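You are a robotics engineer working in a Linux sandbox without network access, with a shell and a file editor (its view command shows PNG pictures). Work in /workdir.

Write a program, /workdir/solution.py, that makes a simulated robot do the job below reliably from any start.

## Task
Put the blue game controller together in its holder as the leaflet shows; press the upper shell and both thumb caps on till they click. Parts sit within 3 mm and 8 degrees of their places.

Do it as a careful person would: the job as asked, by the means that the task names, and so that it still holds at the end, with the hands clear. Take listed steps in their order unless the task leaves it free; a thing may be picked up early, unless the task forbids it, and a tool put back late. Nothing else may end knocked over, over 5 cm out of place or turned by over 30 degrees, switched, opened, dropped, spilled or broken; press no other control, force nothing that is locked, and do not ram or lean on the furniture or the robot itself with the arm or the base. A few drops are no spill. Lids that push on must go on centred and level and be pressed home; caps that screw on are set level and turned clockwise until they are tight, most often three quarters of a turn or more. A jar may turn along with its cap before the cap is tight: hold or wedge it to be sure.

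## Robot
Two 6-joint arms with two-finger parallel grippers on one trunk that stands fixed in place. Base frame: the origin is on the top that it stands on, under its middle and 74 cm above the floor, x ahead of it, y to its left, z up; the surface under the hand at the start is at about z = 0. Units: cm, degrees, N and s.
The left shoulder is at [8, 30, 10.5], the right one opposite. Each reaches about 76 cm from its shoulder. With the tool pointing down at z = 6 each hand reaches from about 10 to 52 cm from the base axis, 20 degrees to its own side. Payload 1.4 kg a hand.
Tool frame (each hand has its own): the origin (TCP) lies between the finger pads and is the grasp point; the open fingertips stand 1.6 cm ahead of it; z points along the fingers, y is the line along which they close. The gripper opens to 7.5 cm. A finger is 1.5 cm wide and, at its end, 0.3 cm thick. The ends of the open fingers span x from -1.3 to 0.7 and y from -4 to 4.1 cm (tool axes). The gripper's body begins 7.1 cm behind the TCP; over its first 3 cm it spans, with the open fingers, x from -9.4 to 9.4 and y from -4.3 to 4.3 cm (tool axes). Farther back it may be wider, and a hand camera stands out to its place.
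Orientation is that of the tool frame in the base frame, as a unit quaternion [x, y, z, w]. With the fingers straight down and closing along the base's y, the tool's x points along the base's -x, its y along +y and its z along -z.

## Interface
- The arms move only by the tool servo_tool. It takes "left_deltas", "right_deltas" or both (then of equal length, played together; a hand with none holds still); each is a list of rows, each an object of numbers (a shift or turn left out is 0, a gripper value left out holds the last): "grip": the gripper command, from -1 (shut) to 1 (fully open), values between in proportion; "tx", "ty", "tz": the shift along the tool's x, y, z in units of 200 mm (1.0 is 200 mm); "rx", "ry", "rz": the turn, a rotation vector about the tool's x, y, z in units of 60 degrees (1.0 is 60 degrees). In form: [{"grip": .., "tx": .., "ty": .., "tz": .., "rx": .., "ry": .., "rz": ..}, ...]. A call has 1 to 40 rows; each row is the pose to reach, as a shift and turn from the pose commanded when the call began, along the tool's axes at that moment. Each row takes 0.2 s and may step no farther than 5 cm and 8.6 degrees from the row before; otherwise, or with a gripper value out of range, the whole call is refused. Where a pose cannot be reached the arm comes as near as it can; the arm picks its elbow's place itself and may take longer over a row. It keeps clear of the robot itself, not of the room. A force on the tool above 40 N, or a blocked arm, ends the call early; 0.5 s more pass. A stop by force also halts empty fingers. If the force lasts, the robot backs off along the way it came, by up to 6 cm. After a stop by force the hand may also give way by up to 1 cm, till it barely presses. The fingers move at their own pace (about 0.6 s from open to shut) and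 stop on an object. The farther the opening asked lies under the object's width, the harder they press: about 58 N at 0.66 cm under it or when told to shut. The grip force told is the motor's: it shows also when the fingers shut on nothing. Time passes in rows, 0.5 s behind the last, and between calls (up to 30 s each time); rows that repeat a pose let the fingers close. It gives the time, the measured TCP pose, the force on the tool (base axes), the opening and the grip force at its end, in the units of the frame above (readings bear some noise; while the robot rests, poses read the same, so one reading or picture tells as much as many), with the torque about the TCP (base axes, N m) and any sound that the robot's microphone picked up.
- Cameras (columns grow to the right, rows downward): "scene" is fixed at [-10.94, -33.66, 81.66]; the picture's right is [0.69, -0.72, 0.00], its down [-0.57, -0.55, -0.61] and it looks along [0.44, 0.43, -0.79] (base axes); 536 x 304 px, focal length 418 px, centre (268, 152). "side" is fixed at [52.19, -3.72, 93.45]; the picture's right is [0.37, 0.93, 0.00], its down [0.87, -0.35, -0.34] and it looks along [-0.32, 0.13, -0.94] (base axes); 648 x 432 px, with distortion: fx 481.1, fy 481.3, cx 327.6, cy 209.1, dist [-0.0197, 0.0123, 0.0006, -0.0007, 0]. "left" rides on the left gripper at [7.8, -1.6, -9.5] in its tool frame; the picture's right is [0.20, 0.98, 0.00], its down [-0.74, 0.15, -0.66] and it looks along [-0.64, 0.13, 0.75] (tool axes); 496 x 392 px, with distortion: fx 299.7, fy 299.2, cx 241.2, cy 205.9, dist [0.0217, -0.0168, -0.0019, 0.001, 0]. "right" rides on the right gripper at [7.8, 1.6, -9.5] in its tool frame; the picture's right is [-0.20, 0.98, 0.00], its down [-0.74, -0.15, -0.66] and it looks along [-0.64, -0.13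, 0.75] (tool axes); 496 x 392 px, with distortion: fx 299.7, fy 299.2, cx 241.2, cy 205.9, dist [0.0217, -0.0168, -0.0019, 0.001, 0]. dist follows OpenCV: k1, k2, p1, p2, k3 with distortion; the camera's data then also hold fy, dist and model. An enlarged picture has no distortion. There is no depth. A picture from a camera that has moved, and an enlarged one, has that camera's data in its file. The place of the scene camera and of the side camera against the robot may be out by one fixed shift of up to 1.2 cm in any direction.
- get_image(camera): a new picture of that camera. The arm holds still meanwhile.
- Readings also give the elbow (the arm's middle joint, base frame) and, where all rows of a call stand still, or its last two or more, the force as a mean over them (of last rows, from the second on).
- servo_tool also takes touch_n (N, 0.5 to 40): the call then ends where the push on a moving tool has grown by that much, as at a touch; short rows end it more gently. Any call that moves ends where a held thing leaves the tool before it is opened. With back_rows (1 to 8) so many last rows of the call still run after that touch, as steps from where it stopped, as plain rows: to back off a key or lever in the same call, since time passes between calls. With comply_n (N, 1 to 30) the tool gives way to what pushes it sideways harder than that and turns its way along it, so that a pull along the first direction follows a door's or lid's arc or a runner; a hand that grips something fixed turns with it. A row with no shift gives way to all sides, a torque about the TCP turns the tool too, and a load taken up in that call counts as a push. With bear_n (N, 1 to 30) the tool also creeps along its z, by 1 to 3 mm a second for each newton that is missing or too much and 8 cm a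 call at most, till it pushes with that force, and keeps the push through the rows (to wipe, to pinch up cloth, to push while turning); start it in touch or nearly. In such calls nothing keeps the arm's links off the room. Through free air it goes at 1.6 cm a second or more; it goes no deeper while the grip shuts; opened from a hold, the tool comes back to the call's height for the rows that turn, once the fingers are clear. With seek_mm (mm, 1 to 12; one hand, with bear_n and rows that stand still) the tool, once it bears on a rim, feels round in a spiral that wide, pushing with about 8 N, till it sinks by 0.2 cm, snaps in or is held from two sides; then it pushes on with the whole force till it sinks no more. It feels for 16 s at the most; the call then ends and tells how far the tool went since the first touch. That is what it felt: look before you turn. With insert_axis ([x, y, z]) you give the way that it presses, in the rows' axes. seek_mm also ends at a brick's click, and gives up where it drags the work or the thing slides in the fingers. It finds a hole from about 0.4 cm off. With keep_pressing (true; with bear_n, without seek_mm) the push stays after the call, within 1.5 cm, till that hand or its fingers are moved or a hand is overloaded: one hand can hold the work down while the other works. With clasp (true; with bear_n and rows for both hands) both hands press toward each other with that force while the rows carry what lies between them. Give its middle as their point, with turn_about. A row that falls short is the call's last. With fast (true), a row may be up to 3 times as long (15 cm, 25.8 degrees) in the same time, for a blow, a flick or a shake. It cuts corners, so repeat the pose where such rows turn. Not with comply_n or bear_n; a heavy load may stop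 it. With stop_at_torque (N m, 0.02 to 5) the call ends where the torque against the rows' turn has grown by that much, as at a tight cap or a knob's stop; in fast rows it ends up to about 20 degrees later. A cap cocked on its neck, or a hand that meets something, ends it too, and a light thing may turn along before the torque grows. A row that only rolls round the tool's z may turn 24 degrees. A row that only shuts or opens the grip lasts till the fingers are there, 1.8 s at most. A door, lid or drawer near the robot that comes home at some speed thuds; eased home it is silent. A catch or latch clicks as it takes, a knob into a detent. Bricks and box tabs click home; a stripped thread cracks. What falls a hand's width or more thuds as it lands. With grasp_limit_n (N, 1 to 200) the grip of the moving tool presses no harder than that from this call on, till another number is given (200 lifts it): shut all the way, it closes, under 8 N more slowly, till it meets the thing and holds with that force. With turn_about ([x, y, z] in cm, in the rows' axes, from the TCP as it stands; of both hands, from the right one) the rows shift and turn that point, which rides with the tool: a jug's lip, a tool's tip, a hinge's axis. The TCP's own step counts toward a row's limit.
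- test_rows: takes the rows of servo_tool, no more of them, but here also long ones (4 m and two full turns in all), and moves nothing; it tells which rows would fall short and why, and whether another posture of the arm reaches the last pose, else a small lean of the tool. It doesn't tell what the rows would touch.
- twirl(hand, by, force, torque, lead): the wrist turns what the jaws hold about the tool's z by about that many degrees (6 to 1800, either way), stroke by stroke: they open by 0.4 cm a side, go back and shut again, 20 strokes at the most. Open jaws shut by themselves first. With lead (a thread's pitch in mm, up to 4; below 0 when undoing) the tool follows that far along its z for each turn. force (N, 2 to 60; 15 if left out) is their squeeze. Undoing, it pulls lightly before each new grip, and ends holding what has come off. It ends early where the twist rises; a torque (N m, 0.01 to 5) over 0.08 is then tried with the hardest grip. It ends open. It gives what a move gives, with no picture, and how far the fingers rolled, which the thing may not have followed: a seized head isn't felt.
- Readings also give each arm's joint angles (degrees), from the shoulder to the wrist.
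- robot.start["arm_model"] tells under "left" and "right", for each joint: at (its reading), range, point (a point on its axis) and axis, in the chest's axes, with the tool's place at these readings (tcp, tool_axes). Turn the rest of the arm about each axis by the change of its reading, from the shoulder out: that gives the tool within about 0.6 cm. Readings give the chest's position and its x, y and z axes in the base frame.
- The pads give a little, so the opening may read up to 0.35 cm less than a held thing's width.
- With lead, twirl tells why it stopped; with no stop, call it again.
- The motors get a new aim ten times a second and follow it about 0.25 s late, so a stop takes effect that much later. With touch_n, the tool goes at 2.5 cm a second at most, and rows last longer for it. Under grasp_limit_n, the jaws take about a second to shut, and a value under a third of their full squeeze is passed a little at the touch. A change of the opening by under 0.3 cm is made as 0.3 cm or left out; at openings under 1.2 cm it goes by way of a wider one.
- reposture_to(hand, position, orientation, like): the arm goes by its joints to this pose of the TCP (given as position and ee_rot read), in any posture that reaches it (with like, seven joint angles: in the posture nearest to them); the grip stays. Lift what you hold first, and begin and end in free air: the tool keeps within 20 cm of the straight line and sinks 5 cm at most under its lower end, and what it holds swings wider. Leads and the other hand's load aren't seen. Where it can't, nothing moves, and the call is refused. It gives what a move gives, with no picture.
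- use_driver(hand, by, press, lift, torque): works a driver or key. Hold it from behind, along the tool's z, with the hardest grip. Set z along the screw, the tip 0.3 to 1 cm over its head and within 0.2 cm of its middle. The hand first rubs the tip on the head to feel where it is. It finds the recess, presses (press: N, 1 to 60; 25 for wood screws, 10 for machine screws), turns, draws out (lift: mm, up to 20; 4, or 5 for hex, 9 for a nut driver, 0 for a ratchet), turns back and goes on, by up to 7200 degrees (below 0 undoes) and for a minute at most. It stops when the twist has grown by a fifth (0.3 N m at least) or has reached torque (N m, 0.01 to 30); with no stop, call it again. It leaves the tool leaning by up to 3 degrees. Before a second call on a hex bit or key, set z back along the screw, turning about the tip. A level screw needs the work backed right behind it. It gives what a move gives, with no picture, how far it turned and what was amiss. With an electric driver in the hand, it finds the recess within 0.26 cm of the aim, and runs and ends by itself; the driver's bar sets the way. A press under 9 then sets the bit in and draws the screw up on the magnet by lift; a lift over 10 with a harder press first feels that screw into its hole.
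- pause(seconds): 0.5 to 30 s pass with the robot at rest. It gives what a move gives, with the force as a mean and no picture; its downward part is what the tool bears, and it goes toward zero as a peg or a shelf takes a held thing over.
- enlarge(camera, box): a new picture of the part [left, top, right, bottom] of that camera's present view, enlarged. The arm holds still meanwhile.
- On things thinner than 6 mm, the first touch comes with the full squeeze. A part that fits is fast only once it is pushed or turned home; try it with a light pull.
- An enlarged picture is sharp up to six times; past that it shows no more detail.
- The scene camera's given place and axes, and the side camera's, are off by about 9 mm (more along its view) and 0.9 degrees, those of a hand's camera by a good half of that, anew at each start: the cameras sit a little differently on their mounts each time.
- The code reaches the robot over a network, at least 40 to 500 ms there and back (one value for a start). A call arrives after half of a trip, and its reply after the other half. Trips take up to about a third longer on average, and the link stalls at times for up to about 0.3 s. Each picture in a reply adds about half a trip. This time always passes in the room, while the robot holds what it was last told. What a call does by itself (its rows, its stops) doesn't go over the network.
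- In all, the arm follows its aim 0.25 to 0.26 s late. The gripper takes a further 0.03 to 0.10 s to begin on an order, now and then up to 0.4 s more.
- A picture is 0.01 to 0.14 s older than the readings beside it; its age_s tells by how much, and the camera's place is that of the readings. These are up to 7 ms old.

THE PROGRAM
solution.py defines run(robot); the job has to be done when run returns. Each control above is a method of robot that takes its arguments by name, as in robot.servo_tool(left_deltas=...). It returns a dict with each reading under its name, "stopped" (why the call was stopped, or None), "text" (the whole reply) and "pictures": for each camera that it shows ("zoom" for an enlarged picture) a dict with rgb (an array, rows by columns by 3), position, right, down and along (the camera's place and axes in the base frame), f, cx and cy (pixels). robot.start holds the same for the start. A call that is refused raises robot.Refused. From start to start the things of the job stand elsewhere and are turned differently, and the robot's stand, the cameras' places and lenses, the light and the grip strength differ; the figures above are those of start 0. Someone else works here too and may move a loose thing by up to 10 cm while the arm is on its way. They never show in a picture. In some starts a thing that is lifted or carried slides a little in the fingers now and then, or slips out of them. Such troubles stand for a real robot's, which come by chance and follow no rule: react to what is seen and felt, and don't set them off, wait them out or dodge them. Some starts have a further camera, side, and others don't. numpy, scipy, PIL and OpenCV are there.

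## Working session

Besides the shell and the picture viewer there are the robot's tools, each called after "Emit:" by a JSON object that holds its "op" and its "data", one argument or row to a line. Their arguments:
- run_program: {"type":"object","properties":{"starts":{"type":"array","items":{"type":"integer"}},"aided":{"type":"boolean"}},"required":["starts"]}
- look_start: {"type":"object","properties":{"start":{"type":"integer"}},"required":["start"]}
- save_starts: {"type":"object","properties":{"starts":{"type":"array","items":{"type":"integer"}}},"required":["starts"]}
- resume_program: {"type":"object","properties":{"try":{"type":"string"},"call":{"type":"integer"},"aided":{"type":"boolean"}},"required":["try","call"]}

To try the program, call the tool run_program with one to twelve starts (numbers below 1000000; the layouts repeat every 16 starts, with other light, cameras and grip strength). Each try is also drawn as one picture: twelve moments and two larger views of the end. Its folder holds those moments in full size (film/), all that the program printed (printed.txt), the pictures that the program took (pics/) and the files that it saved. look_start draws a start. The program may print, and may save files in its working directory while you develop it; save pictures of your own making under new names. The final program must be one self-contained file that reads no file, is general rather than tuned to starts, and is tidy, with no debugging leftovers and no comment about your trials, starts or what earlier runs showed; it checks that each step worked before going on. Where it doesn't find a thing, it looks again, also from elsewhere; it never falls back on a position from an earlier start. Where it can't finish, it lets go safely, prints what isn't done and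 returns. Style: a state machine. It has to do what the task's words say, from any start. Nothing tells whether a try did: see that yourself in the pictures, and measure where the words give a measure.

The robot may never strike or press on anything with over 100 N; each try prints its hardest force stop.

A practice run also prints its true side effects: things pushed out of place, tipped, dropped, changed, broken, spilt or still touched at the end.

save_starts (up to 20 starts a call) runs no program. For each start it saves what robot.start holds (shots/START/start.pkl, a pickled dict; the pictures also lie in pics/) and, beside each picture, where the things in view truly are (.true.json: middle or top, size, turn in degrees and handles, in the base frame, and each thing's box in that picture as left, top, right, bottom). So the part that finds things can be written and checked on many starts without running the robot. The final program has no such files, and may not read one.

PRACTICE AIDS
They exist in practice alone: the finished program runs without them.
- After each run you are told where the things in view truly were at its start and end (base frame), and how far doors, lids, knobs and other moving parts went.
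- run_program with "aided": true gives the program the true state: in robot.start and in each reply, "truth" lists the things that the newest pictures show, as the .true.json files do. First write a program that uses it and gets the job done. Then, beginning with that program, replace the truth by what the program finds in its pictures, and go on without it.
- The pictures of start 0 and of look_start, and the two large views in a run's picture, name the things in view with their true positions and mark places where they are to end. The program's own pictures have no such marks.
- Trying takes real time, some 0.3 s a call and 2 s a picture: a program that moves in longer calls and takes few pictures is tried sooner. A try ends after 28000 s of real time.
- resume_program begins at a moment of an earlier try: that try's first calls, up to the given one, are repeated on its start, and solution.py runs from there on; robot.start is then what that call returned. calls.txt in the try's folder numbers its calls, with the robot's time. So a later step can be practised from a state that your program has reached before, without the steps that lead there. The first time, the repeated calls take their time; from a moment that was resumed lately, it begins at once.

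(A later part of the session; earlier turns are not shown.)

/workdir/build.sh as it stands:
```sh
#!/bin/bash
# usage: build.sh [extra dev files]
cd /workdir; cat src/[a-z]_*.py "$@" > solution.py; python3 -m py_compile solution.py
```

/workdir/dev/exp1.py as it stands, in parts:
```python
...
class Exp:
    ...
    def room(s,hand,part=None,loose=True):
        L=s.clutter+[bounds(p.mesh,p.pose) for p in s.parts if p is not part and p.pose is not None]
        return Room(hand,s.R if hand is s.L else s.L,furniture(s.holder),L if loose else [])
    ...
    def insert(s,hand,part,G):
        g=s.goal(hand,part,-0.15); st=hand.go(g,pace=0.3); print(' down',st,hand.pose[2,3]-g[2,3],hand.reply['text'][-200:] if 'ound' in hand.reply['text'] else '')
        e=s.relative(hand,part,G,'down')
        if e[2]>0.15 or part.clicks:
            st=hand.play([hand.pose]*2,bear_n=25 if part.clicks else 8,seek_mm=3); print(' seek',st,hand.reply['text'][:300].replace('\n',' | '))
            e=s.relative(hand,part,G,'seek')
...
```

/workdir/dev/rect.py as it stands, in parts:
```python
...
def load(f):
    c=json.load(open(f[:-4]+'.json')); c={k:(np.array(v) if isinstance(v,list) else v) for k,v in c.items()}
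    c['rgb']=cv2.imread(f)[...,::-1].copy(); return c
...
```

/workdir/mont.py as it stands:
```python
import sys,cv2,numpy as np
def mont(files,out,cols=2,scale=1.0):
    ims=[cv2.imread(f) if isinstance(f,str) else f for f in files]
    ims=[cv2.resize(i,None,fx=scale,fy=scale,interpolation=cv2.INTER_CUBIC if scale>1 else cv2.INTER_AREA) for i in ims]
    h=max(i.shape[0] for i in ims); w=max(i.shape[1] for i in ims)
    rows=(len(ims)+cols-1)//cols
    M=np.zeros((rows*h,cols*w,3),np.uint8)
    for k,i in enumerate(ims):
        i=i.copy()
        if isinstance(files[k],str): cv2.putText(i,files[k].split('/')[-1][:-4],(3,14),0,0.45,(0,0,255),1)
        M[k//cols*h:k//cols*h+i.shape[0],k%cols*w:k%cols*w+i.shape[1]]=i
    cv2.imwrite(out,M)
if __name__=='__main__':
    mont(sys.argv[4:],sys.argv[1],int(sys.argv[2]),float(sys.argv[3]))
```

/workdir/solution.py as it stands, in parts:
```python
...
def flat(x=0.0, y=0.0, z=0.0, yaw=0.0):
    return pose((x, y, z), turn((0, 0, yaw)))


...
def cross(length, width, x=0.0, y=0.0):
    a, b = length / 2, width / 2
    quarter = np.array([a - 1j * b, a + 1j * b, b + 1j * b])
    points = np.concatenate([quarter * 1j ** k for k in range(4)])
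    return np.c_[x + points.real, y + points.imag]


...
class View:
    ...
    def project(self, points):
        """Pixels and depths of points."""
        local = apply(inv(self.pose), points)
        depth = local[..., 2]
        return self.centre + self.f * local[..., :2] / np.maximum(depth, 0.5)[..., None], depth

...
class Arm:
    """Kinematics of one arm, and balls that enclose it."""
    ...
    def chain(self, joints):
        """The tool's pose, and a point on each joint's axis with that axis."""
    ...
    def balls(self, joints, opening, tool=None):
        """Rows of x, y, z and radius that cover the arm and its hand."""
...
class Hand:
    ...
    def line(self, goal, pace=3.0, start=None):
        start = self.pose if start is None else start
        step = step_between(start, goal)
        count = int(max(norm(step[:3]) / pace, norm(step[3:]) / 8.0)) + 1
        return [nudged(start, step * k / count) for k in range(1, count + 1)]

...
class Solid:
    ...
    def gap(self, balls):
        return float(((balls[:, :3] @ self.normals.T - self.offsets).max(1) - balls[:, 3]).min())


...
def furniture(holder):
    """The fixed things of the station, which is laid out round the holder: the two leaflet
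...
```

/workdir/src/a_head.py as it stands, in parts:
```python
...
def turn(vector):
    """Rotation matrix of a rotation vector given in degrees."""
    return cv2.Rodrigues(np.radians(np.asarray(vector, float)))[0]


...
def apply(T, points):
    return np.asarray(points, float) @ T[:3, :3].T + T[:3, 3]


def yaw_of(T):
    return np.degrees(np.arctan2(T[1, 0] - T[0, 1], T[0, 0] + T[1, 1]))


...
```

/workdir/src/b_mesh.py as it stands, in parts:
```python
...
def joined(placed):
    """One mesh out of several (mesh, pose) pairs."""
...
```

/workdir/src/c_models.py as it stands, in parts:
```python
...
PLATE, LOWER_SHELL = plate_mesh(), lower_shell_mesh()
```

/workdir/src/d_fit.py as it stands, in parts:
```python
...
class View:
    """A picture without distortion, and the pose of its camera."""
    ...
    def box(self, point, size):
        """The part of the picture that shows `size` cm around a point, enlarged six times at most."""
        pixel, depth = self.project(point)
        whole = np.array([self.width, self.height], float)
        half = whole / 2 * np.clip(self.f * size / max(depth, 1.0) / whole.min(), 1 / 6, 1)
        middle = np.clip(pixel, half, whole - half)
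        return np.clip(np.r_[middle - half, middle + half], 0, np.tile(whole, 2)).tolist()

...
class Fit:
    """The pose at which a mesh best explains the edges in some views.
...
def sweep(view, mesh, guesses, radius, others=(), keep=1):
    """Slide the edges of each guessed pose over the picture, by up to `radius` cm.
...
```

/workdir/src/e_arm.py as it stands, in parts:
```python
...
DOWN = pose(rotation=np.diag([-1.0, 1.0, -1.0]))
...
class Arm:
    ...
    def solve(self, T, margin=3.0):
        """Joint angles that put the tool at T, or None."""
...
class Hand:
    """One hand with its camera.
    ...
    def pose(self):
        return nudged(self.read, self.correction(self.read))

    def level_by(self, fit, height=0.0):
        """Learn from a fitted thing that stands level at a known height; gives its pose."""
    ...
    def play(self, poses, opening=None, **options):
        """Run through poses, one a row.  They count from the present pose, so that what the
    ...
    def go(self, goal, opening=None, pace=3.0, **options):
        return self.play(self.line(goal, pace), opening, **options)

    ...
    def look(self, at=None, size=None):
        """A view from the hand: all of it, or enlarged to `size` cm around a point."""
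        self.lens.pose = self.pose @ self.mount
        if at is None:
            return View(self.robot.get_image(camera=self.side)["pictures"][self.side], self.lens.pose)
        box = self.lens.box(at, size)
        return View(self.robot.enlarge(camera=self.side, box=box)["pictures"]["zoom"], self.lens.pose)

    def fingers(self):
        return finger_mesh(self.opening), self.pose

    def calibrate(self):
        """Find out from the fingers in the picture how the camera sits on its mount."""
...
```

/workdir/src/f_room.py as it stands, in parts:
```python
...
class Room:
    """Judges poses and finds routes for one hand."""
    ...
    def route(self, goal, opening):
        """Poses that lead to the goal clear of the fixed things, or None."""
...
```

Emit:
{"op": "resume_program", "data": {
  "try": "008_start0",
  "call": 27,
  "aided": true
}}

```text
start 0: the program ran to its end; ended at 27 s after 12 calls; force stops 0; side effects: gp lower is still touched; picture: runs/009_start0/film.png
truly, at the start (base frame, cm): red rumble motor middle [34.8, 17.3, 1.2], turned -2.0 degrees; yellow rumble motor middle [11.7, 13.7, 1.2], turned -55.0 degrees; battery pack middle [35.9, 5.2, 0.6], turned -165.0 degrees; controller board middle [26.3, 35.8, 1.1], turned -5.0 degrees; cross key middle [44.2, -16.1, 0.9], turned -142.0 degrees; orange key row middle [17.3, 4.2, 0.9], turned 3.0 degrees; upper controller shell middle [23.8, -11.8, 1.0], turned -80.0 degrees; thumb cap middle [39.9, 20.4, 0.9], turned -136.0 degrees; thumb cap middle [30.4, 24.6, 0.9], turned -95.0 degrees; small board rest middle [36.5, 31.0, 0.7], turned -90.0 degrees; keypad board middle [37.0, -35.0, 2.4], turned -90.0 degrees; key switch middle [22.8, -30.5, 0.8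], turned -90.0 degrees; key switch middle [23.2, -25.5, 0.8], turned -90.0 degrees; key switch middle [23.2, -35.5, 0.8], turned -90.0 degrees; leaflet middle [53.6, 12.0, 13.3], turned -90.0 degrees; lower controller shell middle [26.8, 12.0, 1.7], turned -90.0 degrees
truly, at the end (base frame, cm): red rumble motor middle [24.3, 17.9, 3.2], turned 16.0 degrees; yellow rumble motor middle [11.7, 13.7, 1.2], turned -55.0 degrees; battery pack middle [35.9, 5.2, 0.6], turned -165.0 degrees; controller board middle [26.3, 35.8, 1.1], turned -5.0 degrees; cross key middle [44.2, -16.1, 0.9], turned -142.0 degrees; orange key row middle [17.3, 4.2, 0.9], turned 3.0 degrees; upper controller shell middle [23.8, -11.8, 1.0], turned -80.0 degrees; thumb cap middle [39.9, 20.4, 0.9], turned -136.0 degrees; thumb cap middle [30.4, 24.6, 0.9], turned -95.0 degrees; lower controller shell middle [26.8, 12.0, 2.4], turned -90.0 degrees; keypad board middle [37.0, -35.0, 2.4], turned -90.0 degrees; small board rest middle [36.5, 31.0, 0.7], turned -90.0 degrees; key switch middle [22.8, -30.5, 0.8], turned -90.0 degrees; key switch middle [23.2, -25.5, 0.8], turned -90.0 degrees; key switch middle [23.2, -35.5, 0.8], turned -90.0 degrees; leaflet middle [53.6, -50.0, 13.3], turned -90.0 degrees
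clock: 21.4
left_position: [24.51, 18.41, 3.46]
left_ee_rot: [0.252, 0.967, 0.01, -0.029]
left_ft_force: [0.0, 1.0, 2.8]
left_mean force: [0.02, 0.61, 2.5]
left_ft_torque: [-0.06, -0.02, 0.02]
left_width: 1.89
left_grip_force: 28.2
left_joint angles: [31.7, 5.1, 0.0, 121.0, 57.3, 90.2, 2.5]
left_elbow: [9.7, 27.68, 36.78]
right_position: [39.79, -29.68, 12.03]
right_ee_rot: [-0.001, 1.0, 0.002, -0.016]
right_ft_force: [-0.6, 0.4, -1.1]
right_mean force: [0.15, 0.18, -0.23]
right_ft_torque: [-0.05, -0.01, 0.01]
right_width: 7.5
right_grip_force: 0.0
right_joint angles: [0.4, 26.5, 0.0, 73.3, 82.1, 89.8, 0.3]
right_elbow: [19.81, -29.9, 34.1]
left joints allow a turn about the tool's z of: [130.0, -120.0]
chest position: [0.01, -0.0, 10.49]
chest axes: [[1.0, 0.0, 0.0], [0.0, 1.0, 0.0], [0.0, 0.0, 1.0]]
a [('red rumble motor', [24.3, 17.9, 2.1], 2), ('yellow rumble motor', [11.7, 13.7, 1.2], 0), ('lower controller shell', [26.8, 12.0, 1.6], 0)]
2.61 [24.4, 18.53, 3.28] [-0.4, 1.1, 0.9] 0.1
b [('red rumble motor', [24.2, 18.0, 2.1], 0), ('yellow rumble motor', [11.7, 13.7, 1.2], 0), ('lower controller shell', [26.7, 12.0, 1.7], 0)]
2.61 [24.33, 18.52, 3.33] [-0.5, 0.0, -0.9] 0.1
c0 [('red rumble motor', [24.2, 18.0, 2.1], 0), ('yellow rumble motor', [11.7, 13.7, 1.2], 0), ('lower controller shell', [26.7, 12.0, 1.7], 0)]
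2.61 [24.38, 18.5, 3.68] [-1.4, -0.6, -1.7] 0.0
c1 [('red rumble motor', [24.3, 17.9, 2.4], 2), ('yellow rumble motor', [11.7, 13.7, 1.2], 0), ('lower controller shell', [26.8, 12.0, 1.9], 2)]
2.61 [24.41, 18.47, 4.16] [-0.4, -0.3, -1.8] 0.1
c2 [('red rumble motor', [24.3, 17.9, 2.9], 5), ('yellow rumble motor', [11.7, 13.7, 1.2], 0), ('lower controller shell', [26.8, 12.0, 2.2], 5)]
2.61 [24.4, 18.48, 4.54] [-0.7, 0.6, -2.0] 0.0
c3 [('red rumble motor', [24.3, 17.9, 3.2], 7), ('yellow rumble motor', [11.7, 13.7, 1.2], 0), ('lower controller shell', [26.8, 12.0, 2.4], 7)]
```

```bash
cd /workdir/runs/009_start0; python3 ../../mont.py /tmp/m.png 3 0.9 a.jpg b.jpg c0.jpg c1.jpg c2.jpg c3.jpg
```

```text
(no output)
```

View /tmp/m.png

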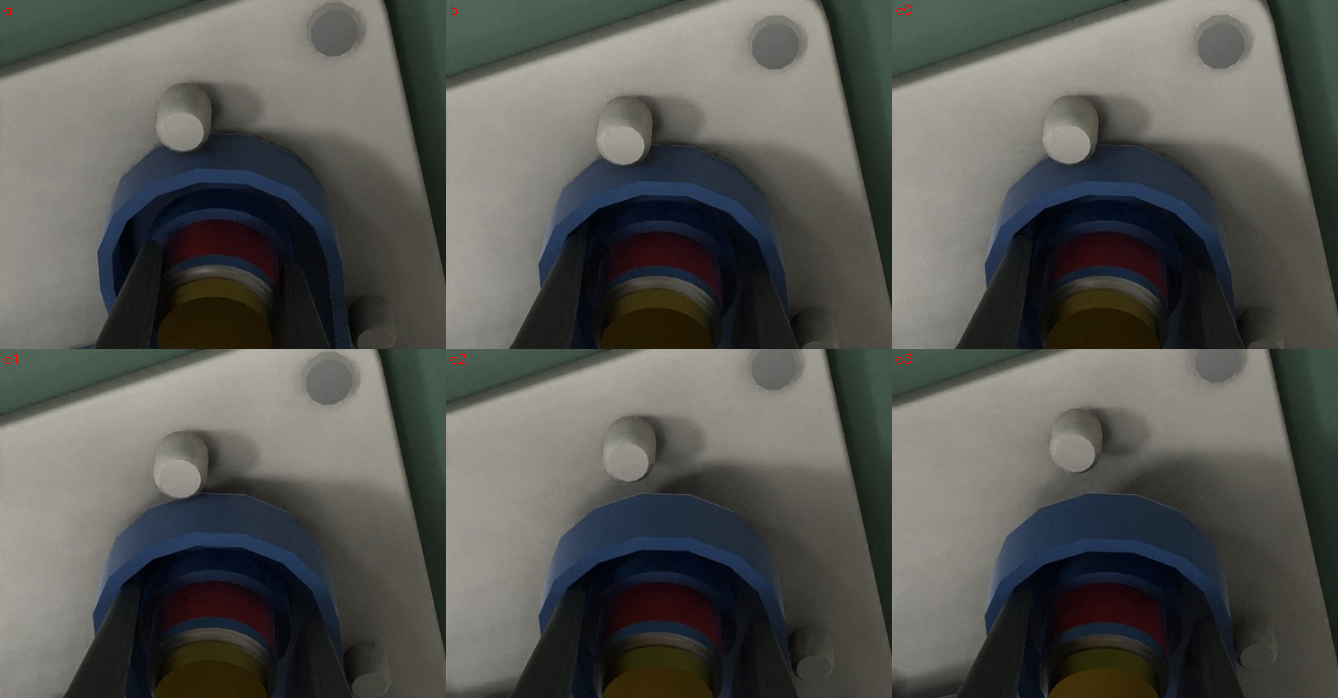

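```bash
cd /workdir
awk '$2>82 && $2<95' runs/008_start0/calls.txt | cut -c1-160; cat > dev/exp2.py <<'EOF'
np.set_printoptions(precision=2,suppress=True,linewidth=200)
def run(robot):
    r=robot.start; print(r['stopped'],r['left_joint angles'],r['left_position'],r['left_ee_rot'],r['left_width'])
    for c in ('scene','side'):
        p=robot.get_image(camera=c)
    import pickle; pickle.dump({k:v for k,v in r.items() if k!='pictures'},open('r.pkl','wb'))
    p=robot.enlarge(camera='side',box=[400,0,648,260]); cv2.imwrite('side.jpg',p['pictures']['zoom']['rgb'][...,::-1])
    p=robot.enlarge(camera='scene',box=[60,0,300,200]); cv2.imwrite('scene.jpg',p['pictures']['zoom']['rgb'][...,::-1])
EOF
./build.sh dev/exp2.py
```

```text
89 83.8 s servo_tool
90 83.9 s get_image
91 84.0 s enlarge
92 86.1 s servo_tool
93 87.0 s servo_tool
94 88.0 s servo_tool
95 88.1 s enlarge
96 91.1 s servo_tool
97 92.2 s servo_tool
98 92.3 s enlarge
99 93.4 s servo_tool
100 93.5 s enlarge
```

Emit:
{"op": "resume_program", "data": {
  "try": "008_start0",
  "call": 97
}}

```text
start 0: the program ran to its end; ended at 93 s after 4 calls; force stops 0; side effects: none; picture: runs/010_start0/film.png
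truly, at the start (base frame, cm): red rumble motor middle [34.8, 17.3, 1.2], turned -2.0 degrees; yellow rumble motor middle [11.7, 13.7, 1.2], turned -55.0 degrees; battery pack middle [35.9, 5.2, 0.6], turned -165.0 degrees; controller board middle [26.3, 35.8, 1.1], turned -5.0 degrees; cross key middle [44.2, -16.1, 0.9], turned -142.0 degrees; orange key row middle [17.3, 4.2, 0.9], turned 3.0 degrees; upper controller shell middle [23.8, -11.8, 1.0], turned -80.0 degrees; thumb cap middle [39.9, 20.4, 0.9], turned -136.0 degrees; thumb cap middle [30.4, 24.6, 0.9], turned -95.0 degrees; small board rest middle [36.5, 31.0, 0.7], turned -90.0 degrees; keypad board middle [37.0, -35.0, 2.4], turned -90.0 degrees; key switch middle [22.8, -30.5, 0.8], turned -90.0 degrees; key switch middle [23.2, -25.5, 0.8], turned -90.0 degrees; key switch middle [23.2, -35.5, 0.8], turned -90.0 degrees; leaflet middle [53.6, 12.0, 13.3], turned -90.0 degrees; lower controller shell middle [26.8, 12.0, 1.7], turned -90.0 degrees
truly, at the end (base frame, cm): red rumble motor middle [24.2, 18.2, 3.0], turned 17.0 degrees; yellow rumble motor middle [24.4, 6.4, 3.0], turned -49.0 degrees; battery pack middle [28.3, 12.3, 1.9], turned -90.0 degrees; controller board middle [26.3, 35.8, 1.1], turned -5.0 degrees; cross key middle [44.2, -16.1, 0.9], turned -142.0 degrees; orange key row middle [17.3, 4.2, 0.9], turned 3.0 degrees; upper controller shell middle [23.8, -11.8, 1.0], turned -80.0 degrees; thumb cap middle [39.9, 20.4, 0.9], turned -136.0 degrees; thumb cap middle [30.4, 24.6, 0.9], turned -95.0 degrees; keypad board middle [37.0, -35.0, 2.4], turned -90.0 degrees; small board rest middle [36.5, 31.0, 0.7], turned -90.0 degrees; key switch middle [22.8, -30.5, 0.8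], turned -90.0 degrees; key switch middle [23.2, -25.5, 0.8], turned -90.0 degrees; key switch middle [23.2, -35.5, 0.8], turned -90.0 degrees; lower controller shell middle [26.6, 12.3, 2.3], turned -89.0 degrees; leaflet middle [53.6, -50.0, 13.3], turned -90.0 degrees
stopped in row 1 (left hand): the arm was blocked (forearm on something outside); the commanded pose is now the measured one [-21.0, -5.4, 0.0, 118.8, 69.6, 87.8, 58.7] [27.04, 33.37, 8.84] [-0.641, 0.767, -0.01, -0.031] 4.02
```

```bash
cd /workdir/runs/010_start0; python3 ../../mont.py /tmp/m.png 2 1.1 side.jpg scene.jpg; cd /workdir; cat > /tmp/t.py <<'EOF'
import pickle
exec(open('/workdir/solution.py').read())
S=pickle.load(open('shots/0/start.pkl','rb')); r=pickle.load(open('runs/010_start0/r.pkl','rb'))
a=Arm(S,'left'); q=np.array(r['left_joint angles'])[a.moving]
T,P,A=a.chain(q); print(T,P,A); b=a.balls(q,4); print(np.c_[b[:16],b[:16,1]+b[:16,3]])
print([s.gap(b) for s in furniture(flat(26.8,12,0,-90))])
EOF
python3 /tmp/t.py
```

```text
[[-0.18 -0.98 -0.04 27.04]
 [-0.98  0.18 -0.05 33.37]
 [ 0.06  0.02 -1.    8.82]
 [ 0.    0.    0.    1.  ]] [[ 6.01 30.    6.4 ]
 [ 7.88 30.71 10.49]
 [ 5.56 29.82 36.77]
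 [28.78 38.74 32.55]
 [32.09 40.02 24.95]
 [28.28 38.4  21.63]] [[ 0.    0.   -1.  ]
 [-0.36  0.93  0.  ]
 [-0.36  0.93 -0.  ]
 [-0.36  0.93  0.  ]
 [ 0.93  0.36 -0.05]
 [ 0.04  0.05  1.  ]]
[[ 6.95 30.35 21.    4.8  35.15]
 [ 6.49 30.18 26.26  4.8  34.98]
 [ 6.02 30.   31.52  4.8  34.8 ]
 [ 5.56 29.82 36.77  4.8  34.62]
 [ 5.56 29.82 36.77  4.8  34.62]
 [10.2  31.6  35.93  4.8  36.4 ]
 [14.84 33.39 35.08  4.8  38.19]
 [19.49 35.17 34.24  4.8  39.97]
 [24.13 36.95 33.4   4.8  41.75]
 [28.78 38.74 32.55  4.8  43.54]
 [34.42 40.91 24.82  3.8  44.71]
 [28.24 38.35 20.54  3.2  41.55]
 [28.42 38.62 25.52  3.2  41.82]
 [26.85 30.59 21.01  2.5  33.09]
 [27.68 25.14 19.87  3.2  28.34]
 [26.6  41.2  15.73  2.5  43.7 ]]
[13.992371566923811, 50.94293324936023, 1.789182362090874, 19.97789796105934]
```

View /tmp/m.png

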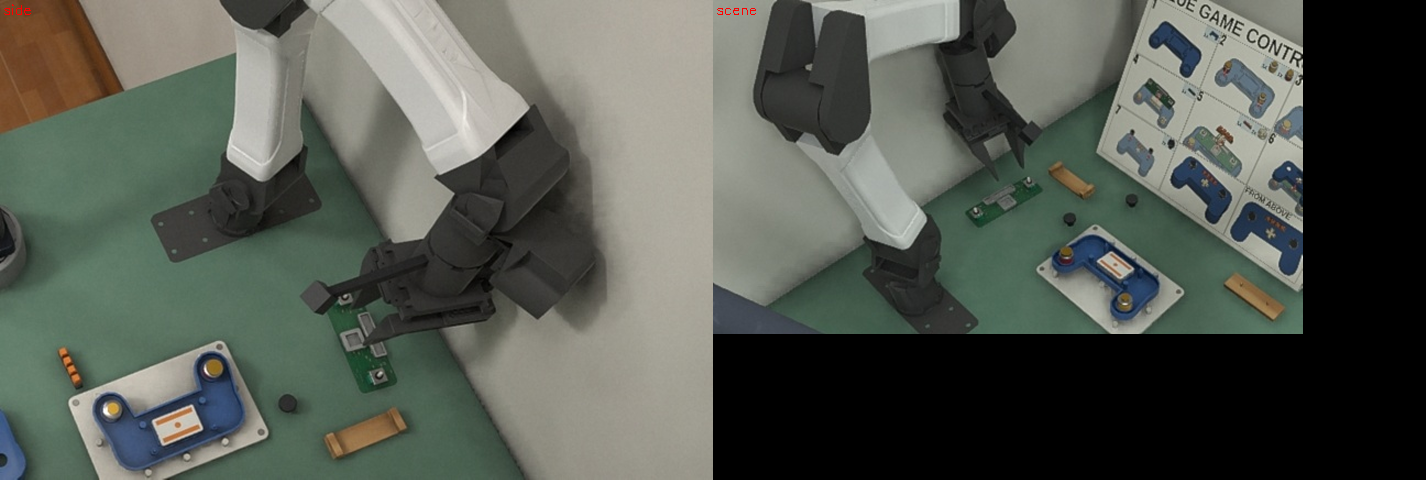

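```bash
cd /workdir; cat > dev/layouts.py <<'EOF'
import json,glob
HOLDER={0:(26.8,12),1:(36.8,22),2:(31.8,12),3:(36.8,22),4:(36.8,12),5:(36.8,12),6:(36.8,12),7:(36.8,12),8:(31.8,12),9:(36.8,17),10:(36.8,12),11:(36.8,42),12:(36.8,12),13:(36.8,22),14:(36.8,17),15:(36.8,12)}
def things(st):
    out={}
    for f in glob.glob(f'/workdir/shots/{st}/pics/*.true.json'):
        for t in json.load(open(f))['things']: out[(t['name'],tuple(t['centre']))]=t
    return list(out.values())
PN=('red rumble motor','yellow rumble motor','battery pack','controller board','orange key row','cross key','upper controller shell','thumb cap')
EOF
python3 - <<'EOF'
exec(open('/workdir/dev/layouts.py').read())
for st in range(16):
    h=HOLDER[st]
    for t in things(st):
        if t['name'] in PN and t['centre'][1]-h[1]>21: print(st,h,t['name'],t['centre'],t['yaw'],'dy %.1f'%(t['centre'][1]-h[1]))
EOF
cat > dev/exp2.py <<'EOF'
np.set_printoptions(precision=2,suppress=True,linewidth=200)
def lean_pose(p,yaw,lean,side=0): return flat(*p,yaw)@pose(rotation=turn((side,0,0)))@DOWN@pose(rotation=turn((0,-lean,0)))
def run(robot):
    import pickle
    L=Hand(robot,'left'); R=Hand(robot,'right'); L.calibrate(); log=[]
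    holder=flat(36.8,12,0,-90); room=Room(L,R,furniture(holder),[])
    def trav(T,o): L.play(room.route(T,o),o); L.go(T,o)
    def see():
        v=L.look(); m=joined([(PLATE,np.eye(4)),(LOWER_SHELL,np.eye(4))]); o=[L.fingers()]
        T=sweep(v,m,[holder@flat(yaw=a) for a in (-4,0,4)],3,o)[0][1]
        F=Fit([v],m,T,(1,1,*L.doubt,4),o,reach=12); F=Fit([v],m,T,(1,1,*L.doubt,4),o,reach=4,start=F.pose)
        H=L.level_by(F); print('holder',F.score,H[:3,3],yaw_of(H),L.error)
    trav(lean_pose((33,20,11),-20,0),7.5); see()
    for name,T,o in (('tip',lean_pose((30,39,14),90,68),0),('motor',lean_pose((22,33,8),0,0),3.6),('body90',lean_pose((36,32,8),90,10),3.6),('side3.6',lean_pose((36,36,8),0,25,0),3.6),('side7.5',lean_pose((36,34,8),0,25,0),7.5),('camera',lean_pose((36,31,8),-90,0),3.6),('fore',lean_pose((42,34,8),30,30),3.6)):
        if L.arm.solve(T) is None: print(name,'unreachable'); continue
        trav(T,o)
        st=L.go(pose((0,9,0))@T,pace=0.5,touch_n=6)
        b=L.arm.balls(L.joints,L.opening,L.pose); k=np.argmax(b[:,1]+b[:,3])
        print(name,st,L.pose[:3,3],L.force,'ball',k,(b[:,1]+b[:,3]).max())
        log.append(dict(name=name,joints=L.joints,pose=L.pose,read=L.read,opening=L.opening,stopped=st))
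        for c in ('side','scene'):
            v=View(robot.start['pictures'][c]); p=robot.enlarge(camera=c,box=v.box(apply(L.pose,(-3,0,-13)),42))['pictures']['zoom']; log[-1][c]=p
        L.go(T)
    pickle.dump(log,open('log.pkl','wb'))
EOF
./build.sh dev/exp2.py
```

```text
0 (26.8, 12) controller board [26.3, 35.8, 1.1] -5.0 dy 23.8
1 (36.8, 22) yellow rumble motor [32.1, 48.1, 1.2] 52.0 dy 26.1
1 (36.8, 22) controller board [23.1, 46.5, 1.1] 66.0 dy 24.5
2 (31.8, 12) controller board [39.6, 34.1, 2.3] -41.0 dy 22.1
4 (36.8, 12) red rumble motor [39.0, 39.5, 1.2] 83.0 dy 27.5
4 (36.8, 12) yellow rumble motor [21.1, 39.5, 1.2] -130.0 dy 27.5
5 (36.8, 12) yellow rumble motor [25.0, 39.2, 1.2] -55.0 dy 27.2
5 (36.8, 12) controller board [44.3, 36.4, 2.0] 112.0 dy 24.4
7 (36.8, 12) battery pack [30.4, 39.7, 0.6] -94.0 dy 27.7
10 (36.8, 12) controller board [54.5, 40.7, 1.1] 159.0 dy 28.7
11 (36.8, 42) controller board [33.4, 65.6, 1.1] -143.0 dy 23.6
12 (36.8, 12) battery pack [35.7, 36.7, 0.6] -159.0 dy 24.7
13 (36.8, 22) red rumble motor [28.4, 47.9, 1.2] 146.0 dy 25.9
13 (36.8, 22) yellow rumble motor [16.1, 45.5, 1.2] 161.0 dy 23.5
15 (36.8, 12) battery pack [58.7, 39.5, 0.6] 100.0 dy 27.5
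15 (36.8, 12) controller board [37.7, 33.9, 1.1] 164.0 dy 21.9
```

Emit:
{"op": "run_program", "data": {
  "starts": [12],
  "aided": true
}}

```text
start 12: the program ran to its end; ended at 52 s after 41 calls; force stops 0; side effects: none; picture: runs/011_start12/film.png
truly, at the start (base frame, cm): red rumble motor middle [18.1, -6.0, 1.2], turned -178.0 degrees; yellow rumble motor middle [26.5, 13.9, 1.2], turned 137.0 degrees; battery pack middle [35.7, 36.7, 0.6], turned -159.0 degrees; controller board middle [20.3, 24.5, 1.1], turned -92.0 degrees; cross key middle [45.9, 5.8, 0.9], turned 115.0 degrees; orange key row middle [22.2, -12.5, 0.9], turned 6.0 degrees; upper controller shell middle [40.4, -9.4, 1.0], turned 88.0 degrees; thumb cap middle [27.0, -7.3, 0.9], turned -56.0 degrees; thumb cap middle [49.7, 11.4, 0.9], turned -116.0 degrees; small board rest middle [46.5, 31.0, 0.7], turned -90.0 degrees; key switch middle [32.8, -30.5, 0.8], turned -90.0 degrees; keypad board middle [47.0, -35.0, 2.4], turned -90.0 degrees; key switch middle [33.2, -25.5, 0.8], turned -90.0 degrees; key switch middle [33.2, -35.5, 0.8], turned -90.0 degrees; key switch middle [27.4, -30.5, 0.8], turned -90.0 degrees; key switch middle [27.0, -25.5, 0.8], turned -90.0 degrees
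truly, at the end (base frame, cm): red rumble motor middle [18.1, -6.0, 1.2], turned -178.0 degrees; yellow rumble motor middle [26.5, 13.9, 1.2], turned 137.0 degrees; battery pack middle [35.7, 36.7, 0.6], turned -159.0 degrees; controller board middle [20.3, 24.5, 1.1], turned -92.0 degrees; cross key middle [45.9, 5.8, 0.9], turned 115.0 degrees; orange key row middle [22.2, -12.5, 0.9], turned 6.0 degrees; upper controller shell middle [40.4, -9.4, 1.0], turned 88.0 degrees; thumb cap middle [27.0, -7.3, 0.9], turned -56.0 degrees; thumb cap middle [49.7, 11.4, 0.9], turned -116.0 degrees; small board rest middle [46.5, 31.0, 0.7], turned -90.0 degrees; key switch middle [32.8, -30.5, 0.8], turned -90.0 degrees; keypad board middle [47.0, -35.0, 2.4], turned -90.0 degrees; key switch middle [33.2, -25.5, 0.8], turned -90.0 degrees; key switch middle [33.2, -35.5, 0.8], turned -90.0 degrees; key switch middle [27.4, -30.5, 0.8], turned -90.0 degrees; key switch middle [27.0, -25.5, 0.8], turned -90.0 degrees
holder 0.6880308758563773 [37.25 12.03  0.  ] -83.71037762594476 [0.1  0.9  3.54]
tip unreachable
motor stopped in row 16 (left hand): the force on the tool changed by as much as was asked; the commanded pose now lies on the row's line, as far along as the tool got [21.61 39.62  8.01] [-0.8 -0.7  0.2] ball 10 46.2200732348466
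body90 stopped in row 13 (left hand): the force on the tool changed by as much as was asked; the commanded pose now lies on the row's line, as far along as the tool got [35.83 37.15  8.03] [ 0.  -0.8  0.9] ball 39 45.456053967845385
side3.6 stopped in row 12 (left hand): the force on the tool changed by as much as was asked; the commanded pose now lies on the row's line, as far along as the tool got [35.83 40.25  8.04] [-0.5 -0.9  0.1] ball 10 46.23057927033287
side7.5 stopped in row 13 (left hand): the force on the tool changed by as much as was asked; the commanded pose now lies on the row's line, as far along as the tool got [35.9  39.03  7.9 ] [-0.6 -0.1  0.3] ball 15 45.36643804861454
camera stopped in row 11 (left hand): the force on the tool changed by as much as was asked; the commanded pose now lies on the row's line, as far along as the tool got [36.03 35.17  8.02] [-0.2 -0.9 -0.2] ball 14 46.9815517164377
fore stopped in row 14 (left hand): the force on the tool changed by as much as was asked; the commanded pose now lies on the row's line, as far along as the tool got [41.95 39.55  8.03] [-0.1  0.9 -1.2] ball 15 45.13081267359083
```

```bash
cd /workdir
cat > /tmp/t.py <<'EOF'
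import pickle,sys
exec(open('/workdir/solution.py').read())
sys.path.insert(0,'/workdir'); from mont import mont
S=pickle.load(open('shots/12/start.pkl','rb')); log=pickle.load(open('runs/011_start12/log.pkl','rb'))
a=Arm(S,'left'); ims=[]
def boxl(x,y,z):
    P=np.array(list(itertools.product(x,y,z)),float); return [(P[i],P[j]) for i in range(8) for j in range(i) if (P[i]!=P[j]).sum()==1]
for l in [log[i] for i in (1,2,4)]:
  for c in ('side','scene'):
    v=View(l[c]); T=pose(l['pose'][:3,3],turn((0,0,-6.3))@l['pose'][:3,:3]); q=a.solve(T,0); _,P,A=a.chain(q)
    im=(255*(v.rgb/255)**0.55).astype('u1')[...,::-1].copy(); w=l['opening']/2
    W=pose(P[4],np.c_[A[4],np.cross(A[5],A[4]),A[5]])
    for F,B,col in ((T,boxl((-9.4,.7),(-4.3,4.3),(-7.1,-10)),(0,0,255)),(T,boxl((-6.4,.7),(-w-2.4,w+2.4),(-4.8,-7.1)),(0,255,255)),(W,boxl((0,5.9),(-3,3),(-3,3)),(0,255,0)),(T@a.camera,boxl((-2,2),(-2,2),(-2.5,0)),(255,0,255))):
        for p0,p1 in B:
            u=v.project(apply(F,[p0,p1]))[0].astype(int); cv2.line(im,tuple(u[0]),tuple(u[1]),col,1)
    ims.append(cv2.resize(im,None,fx=430/im.shape[0],fy=430/im.shape[0])[:,max(0,int((im.shape[1]*430/im.shape[0]-520)/2)):][:,:520])
mont([ims[i] for i in (0,2,4,1,3,5)],'/tmp/m.png',3,1)
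EOF
python3 /tmp/t.py
```

```text
(no output)
```

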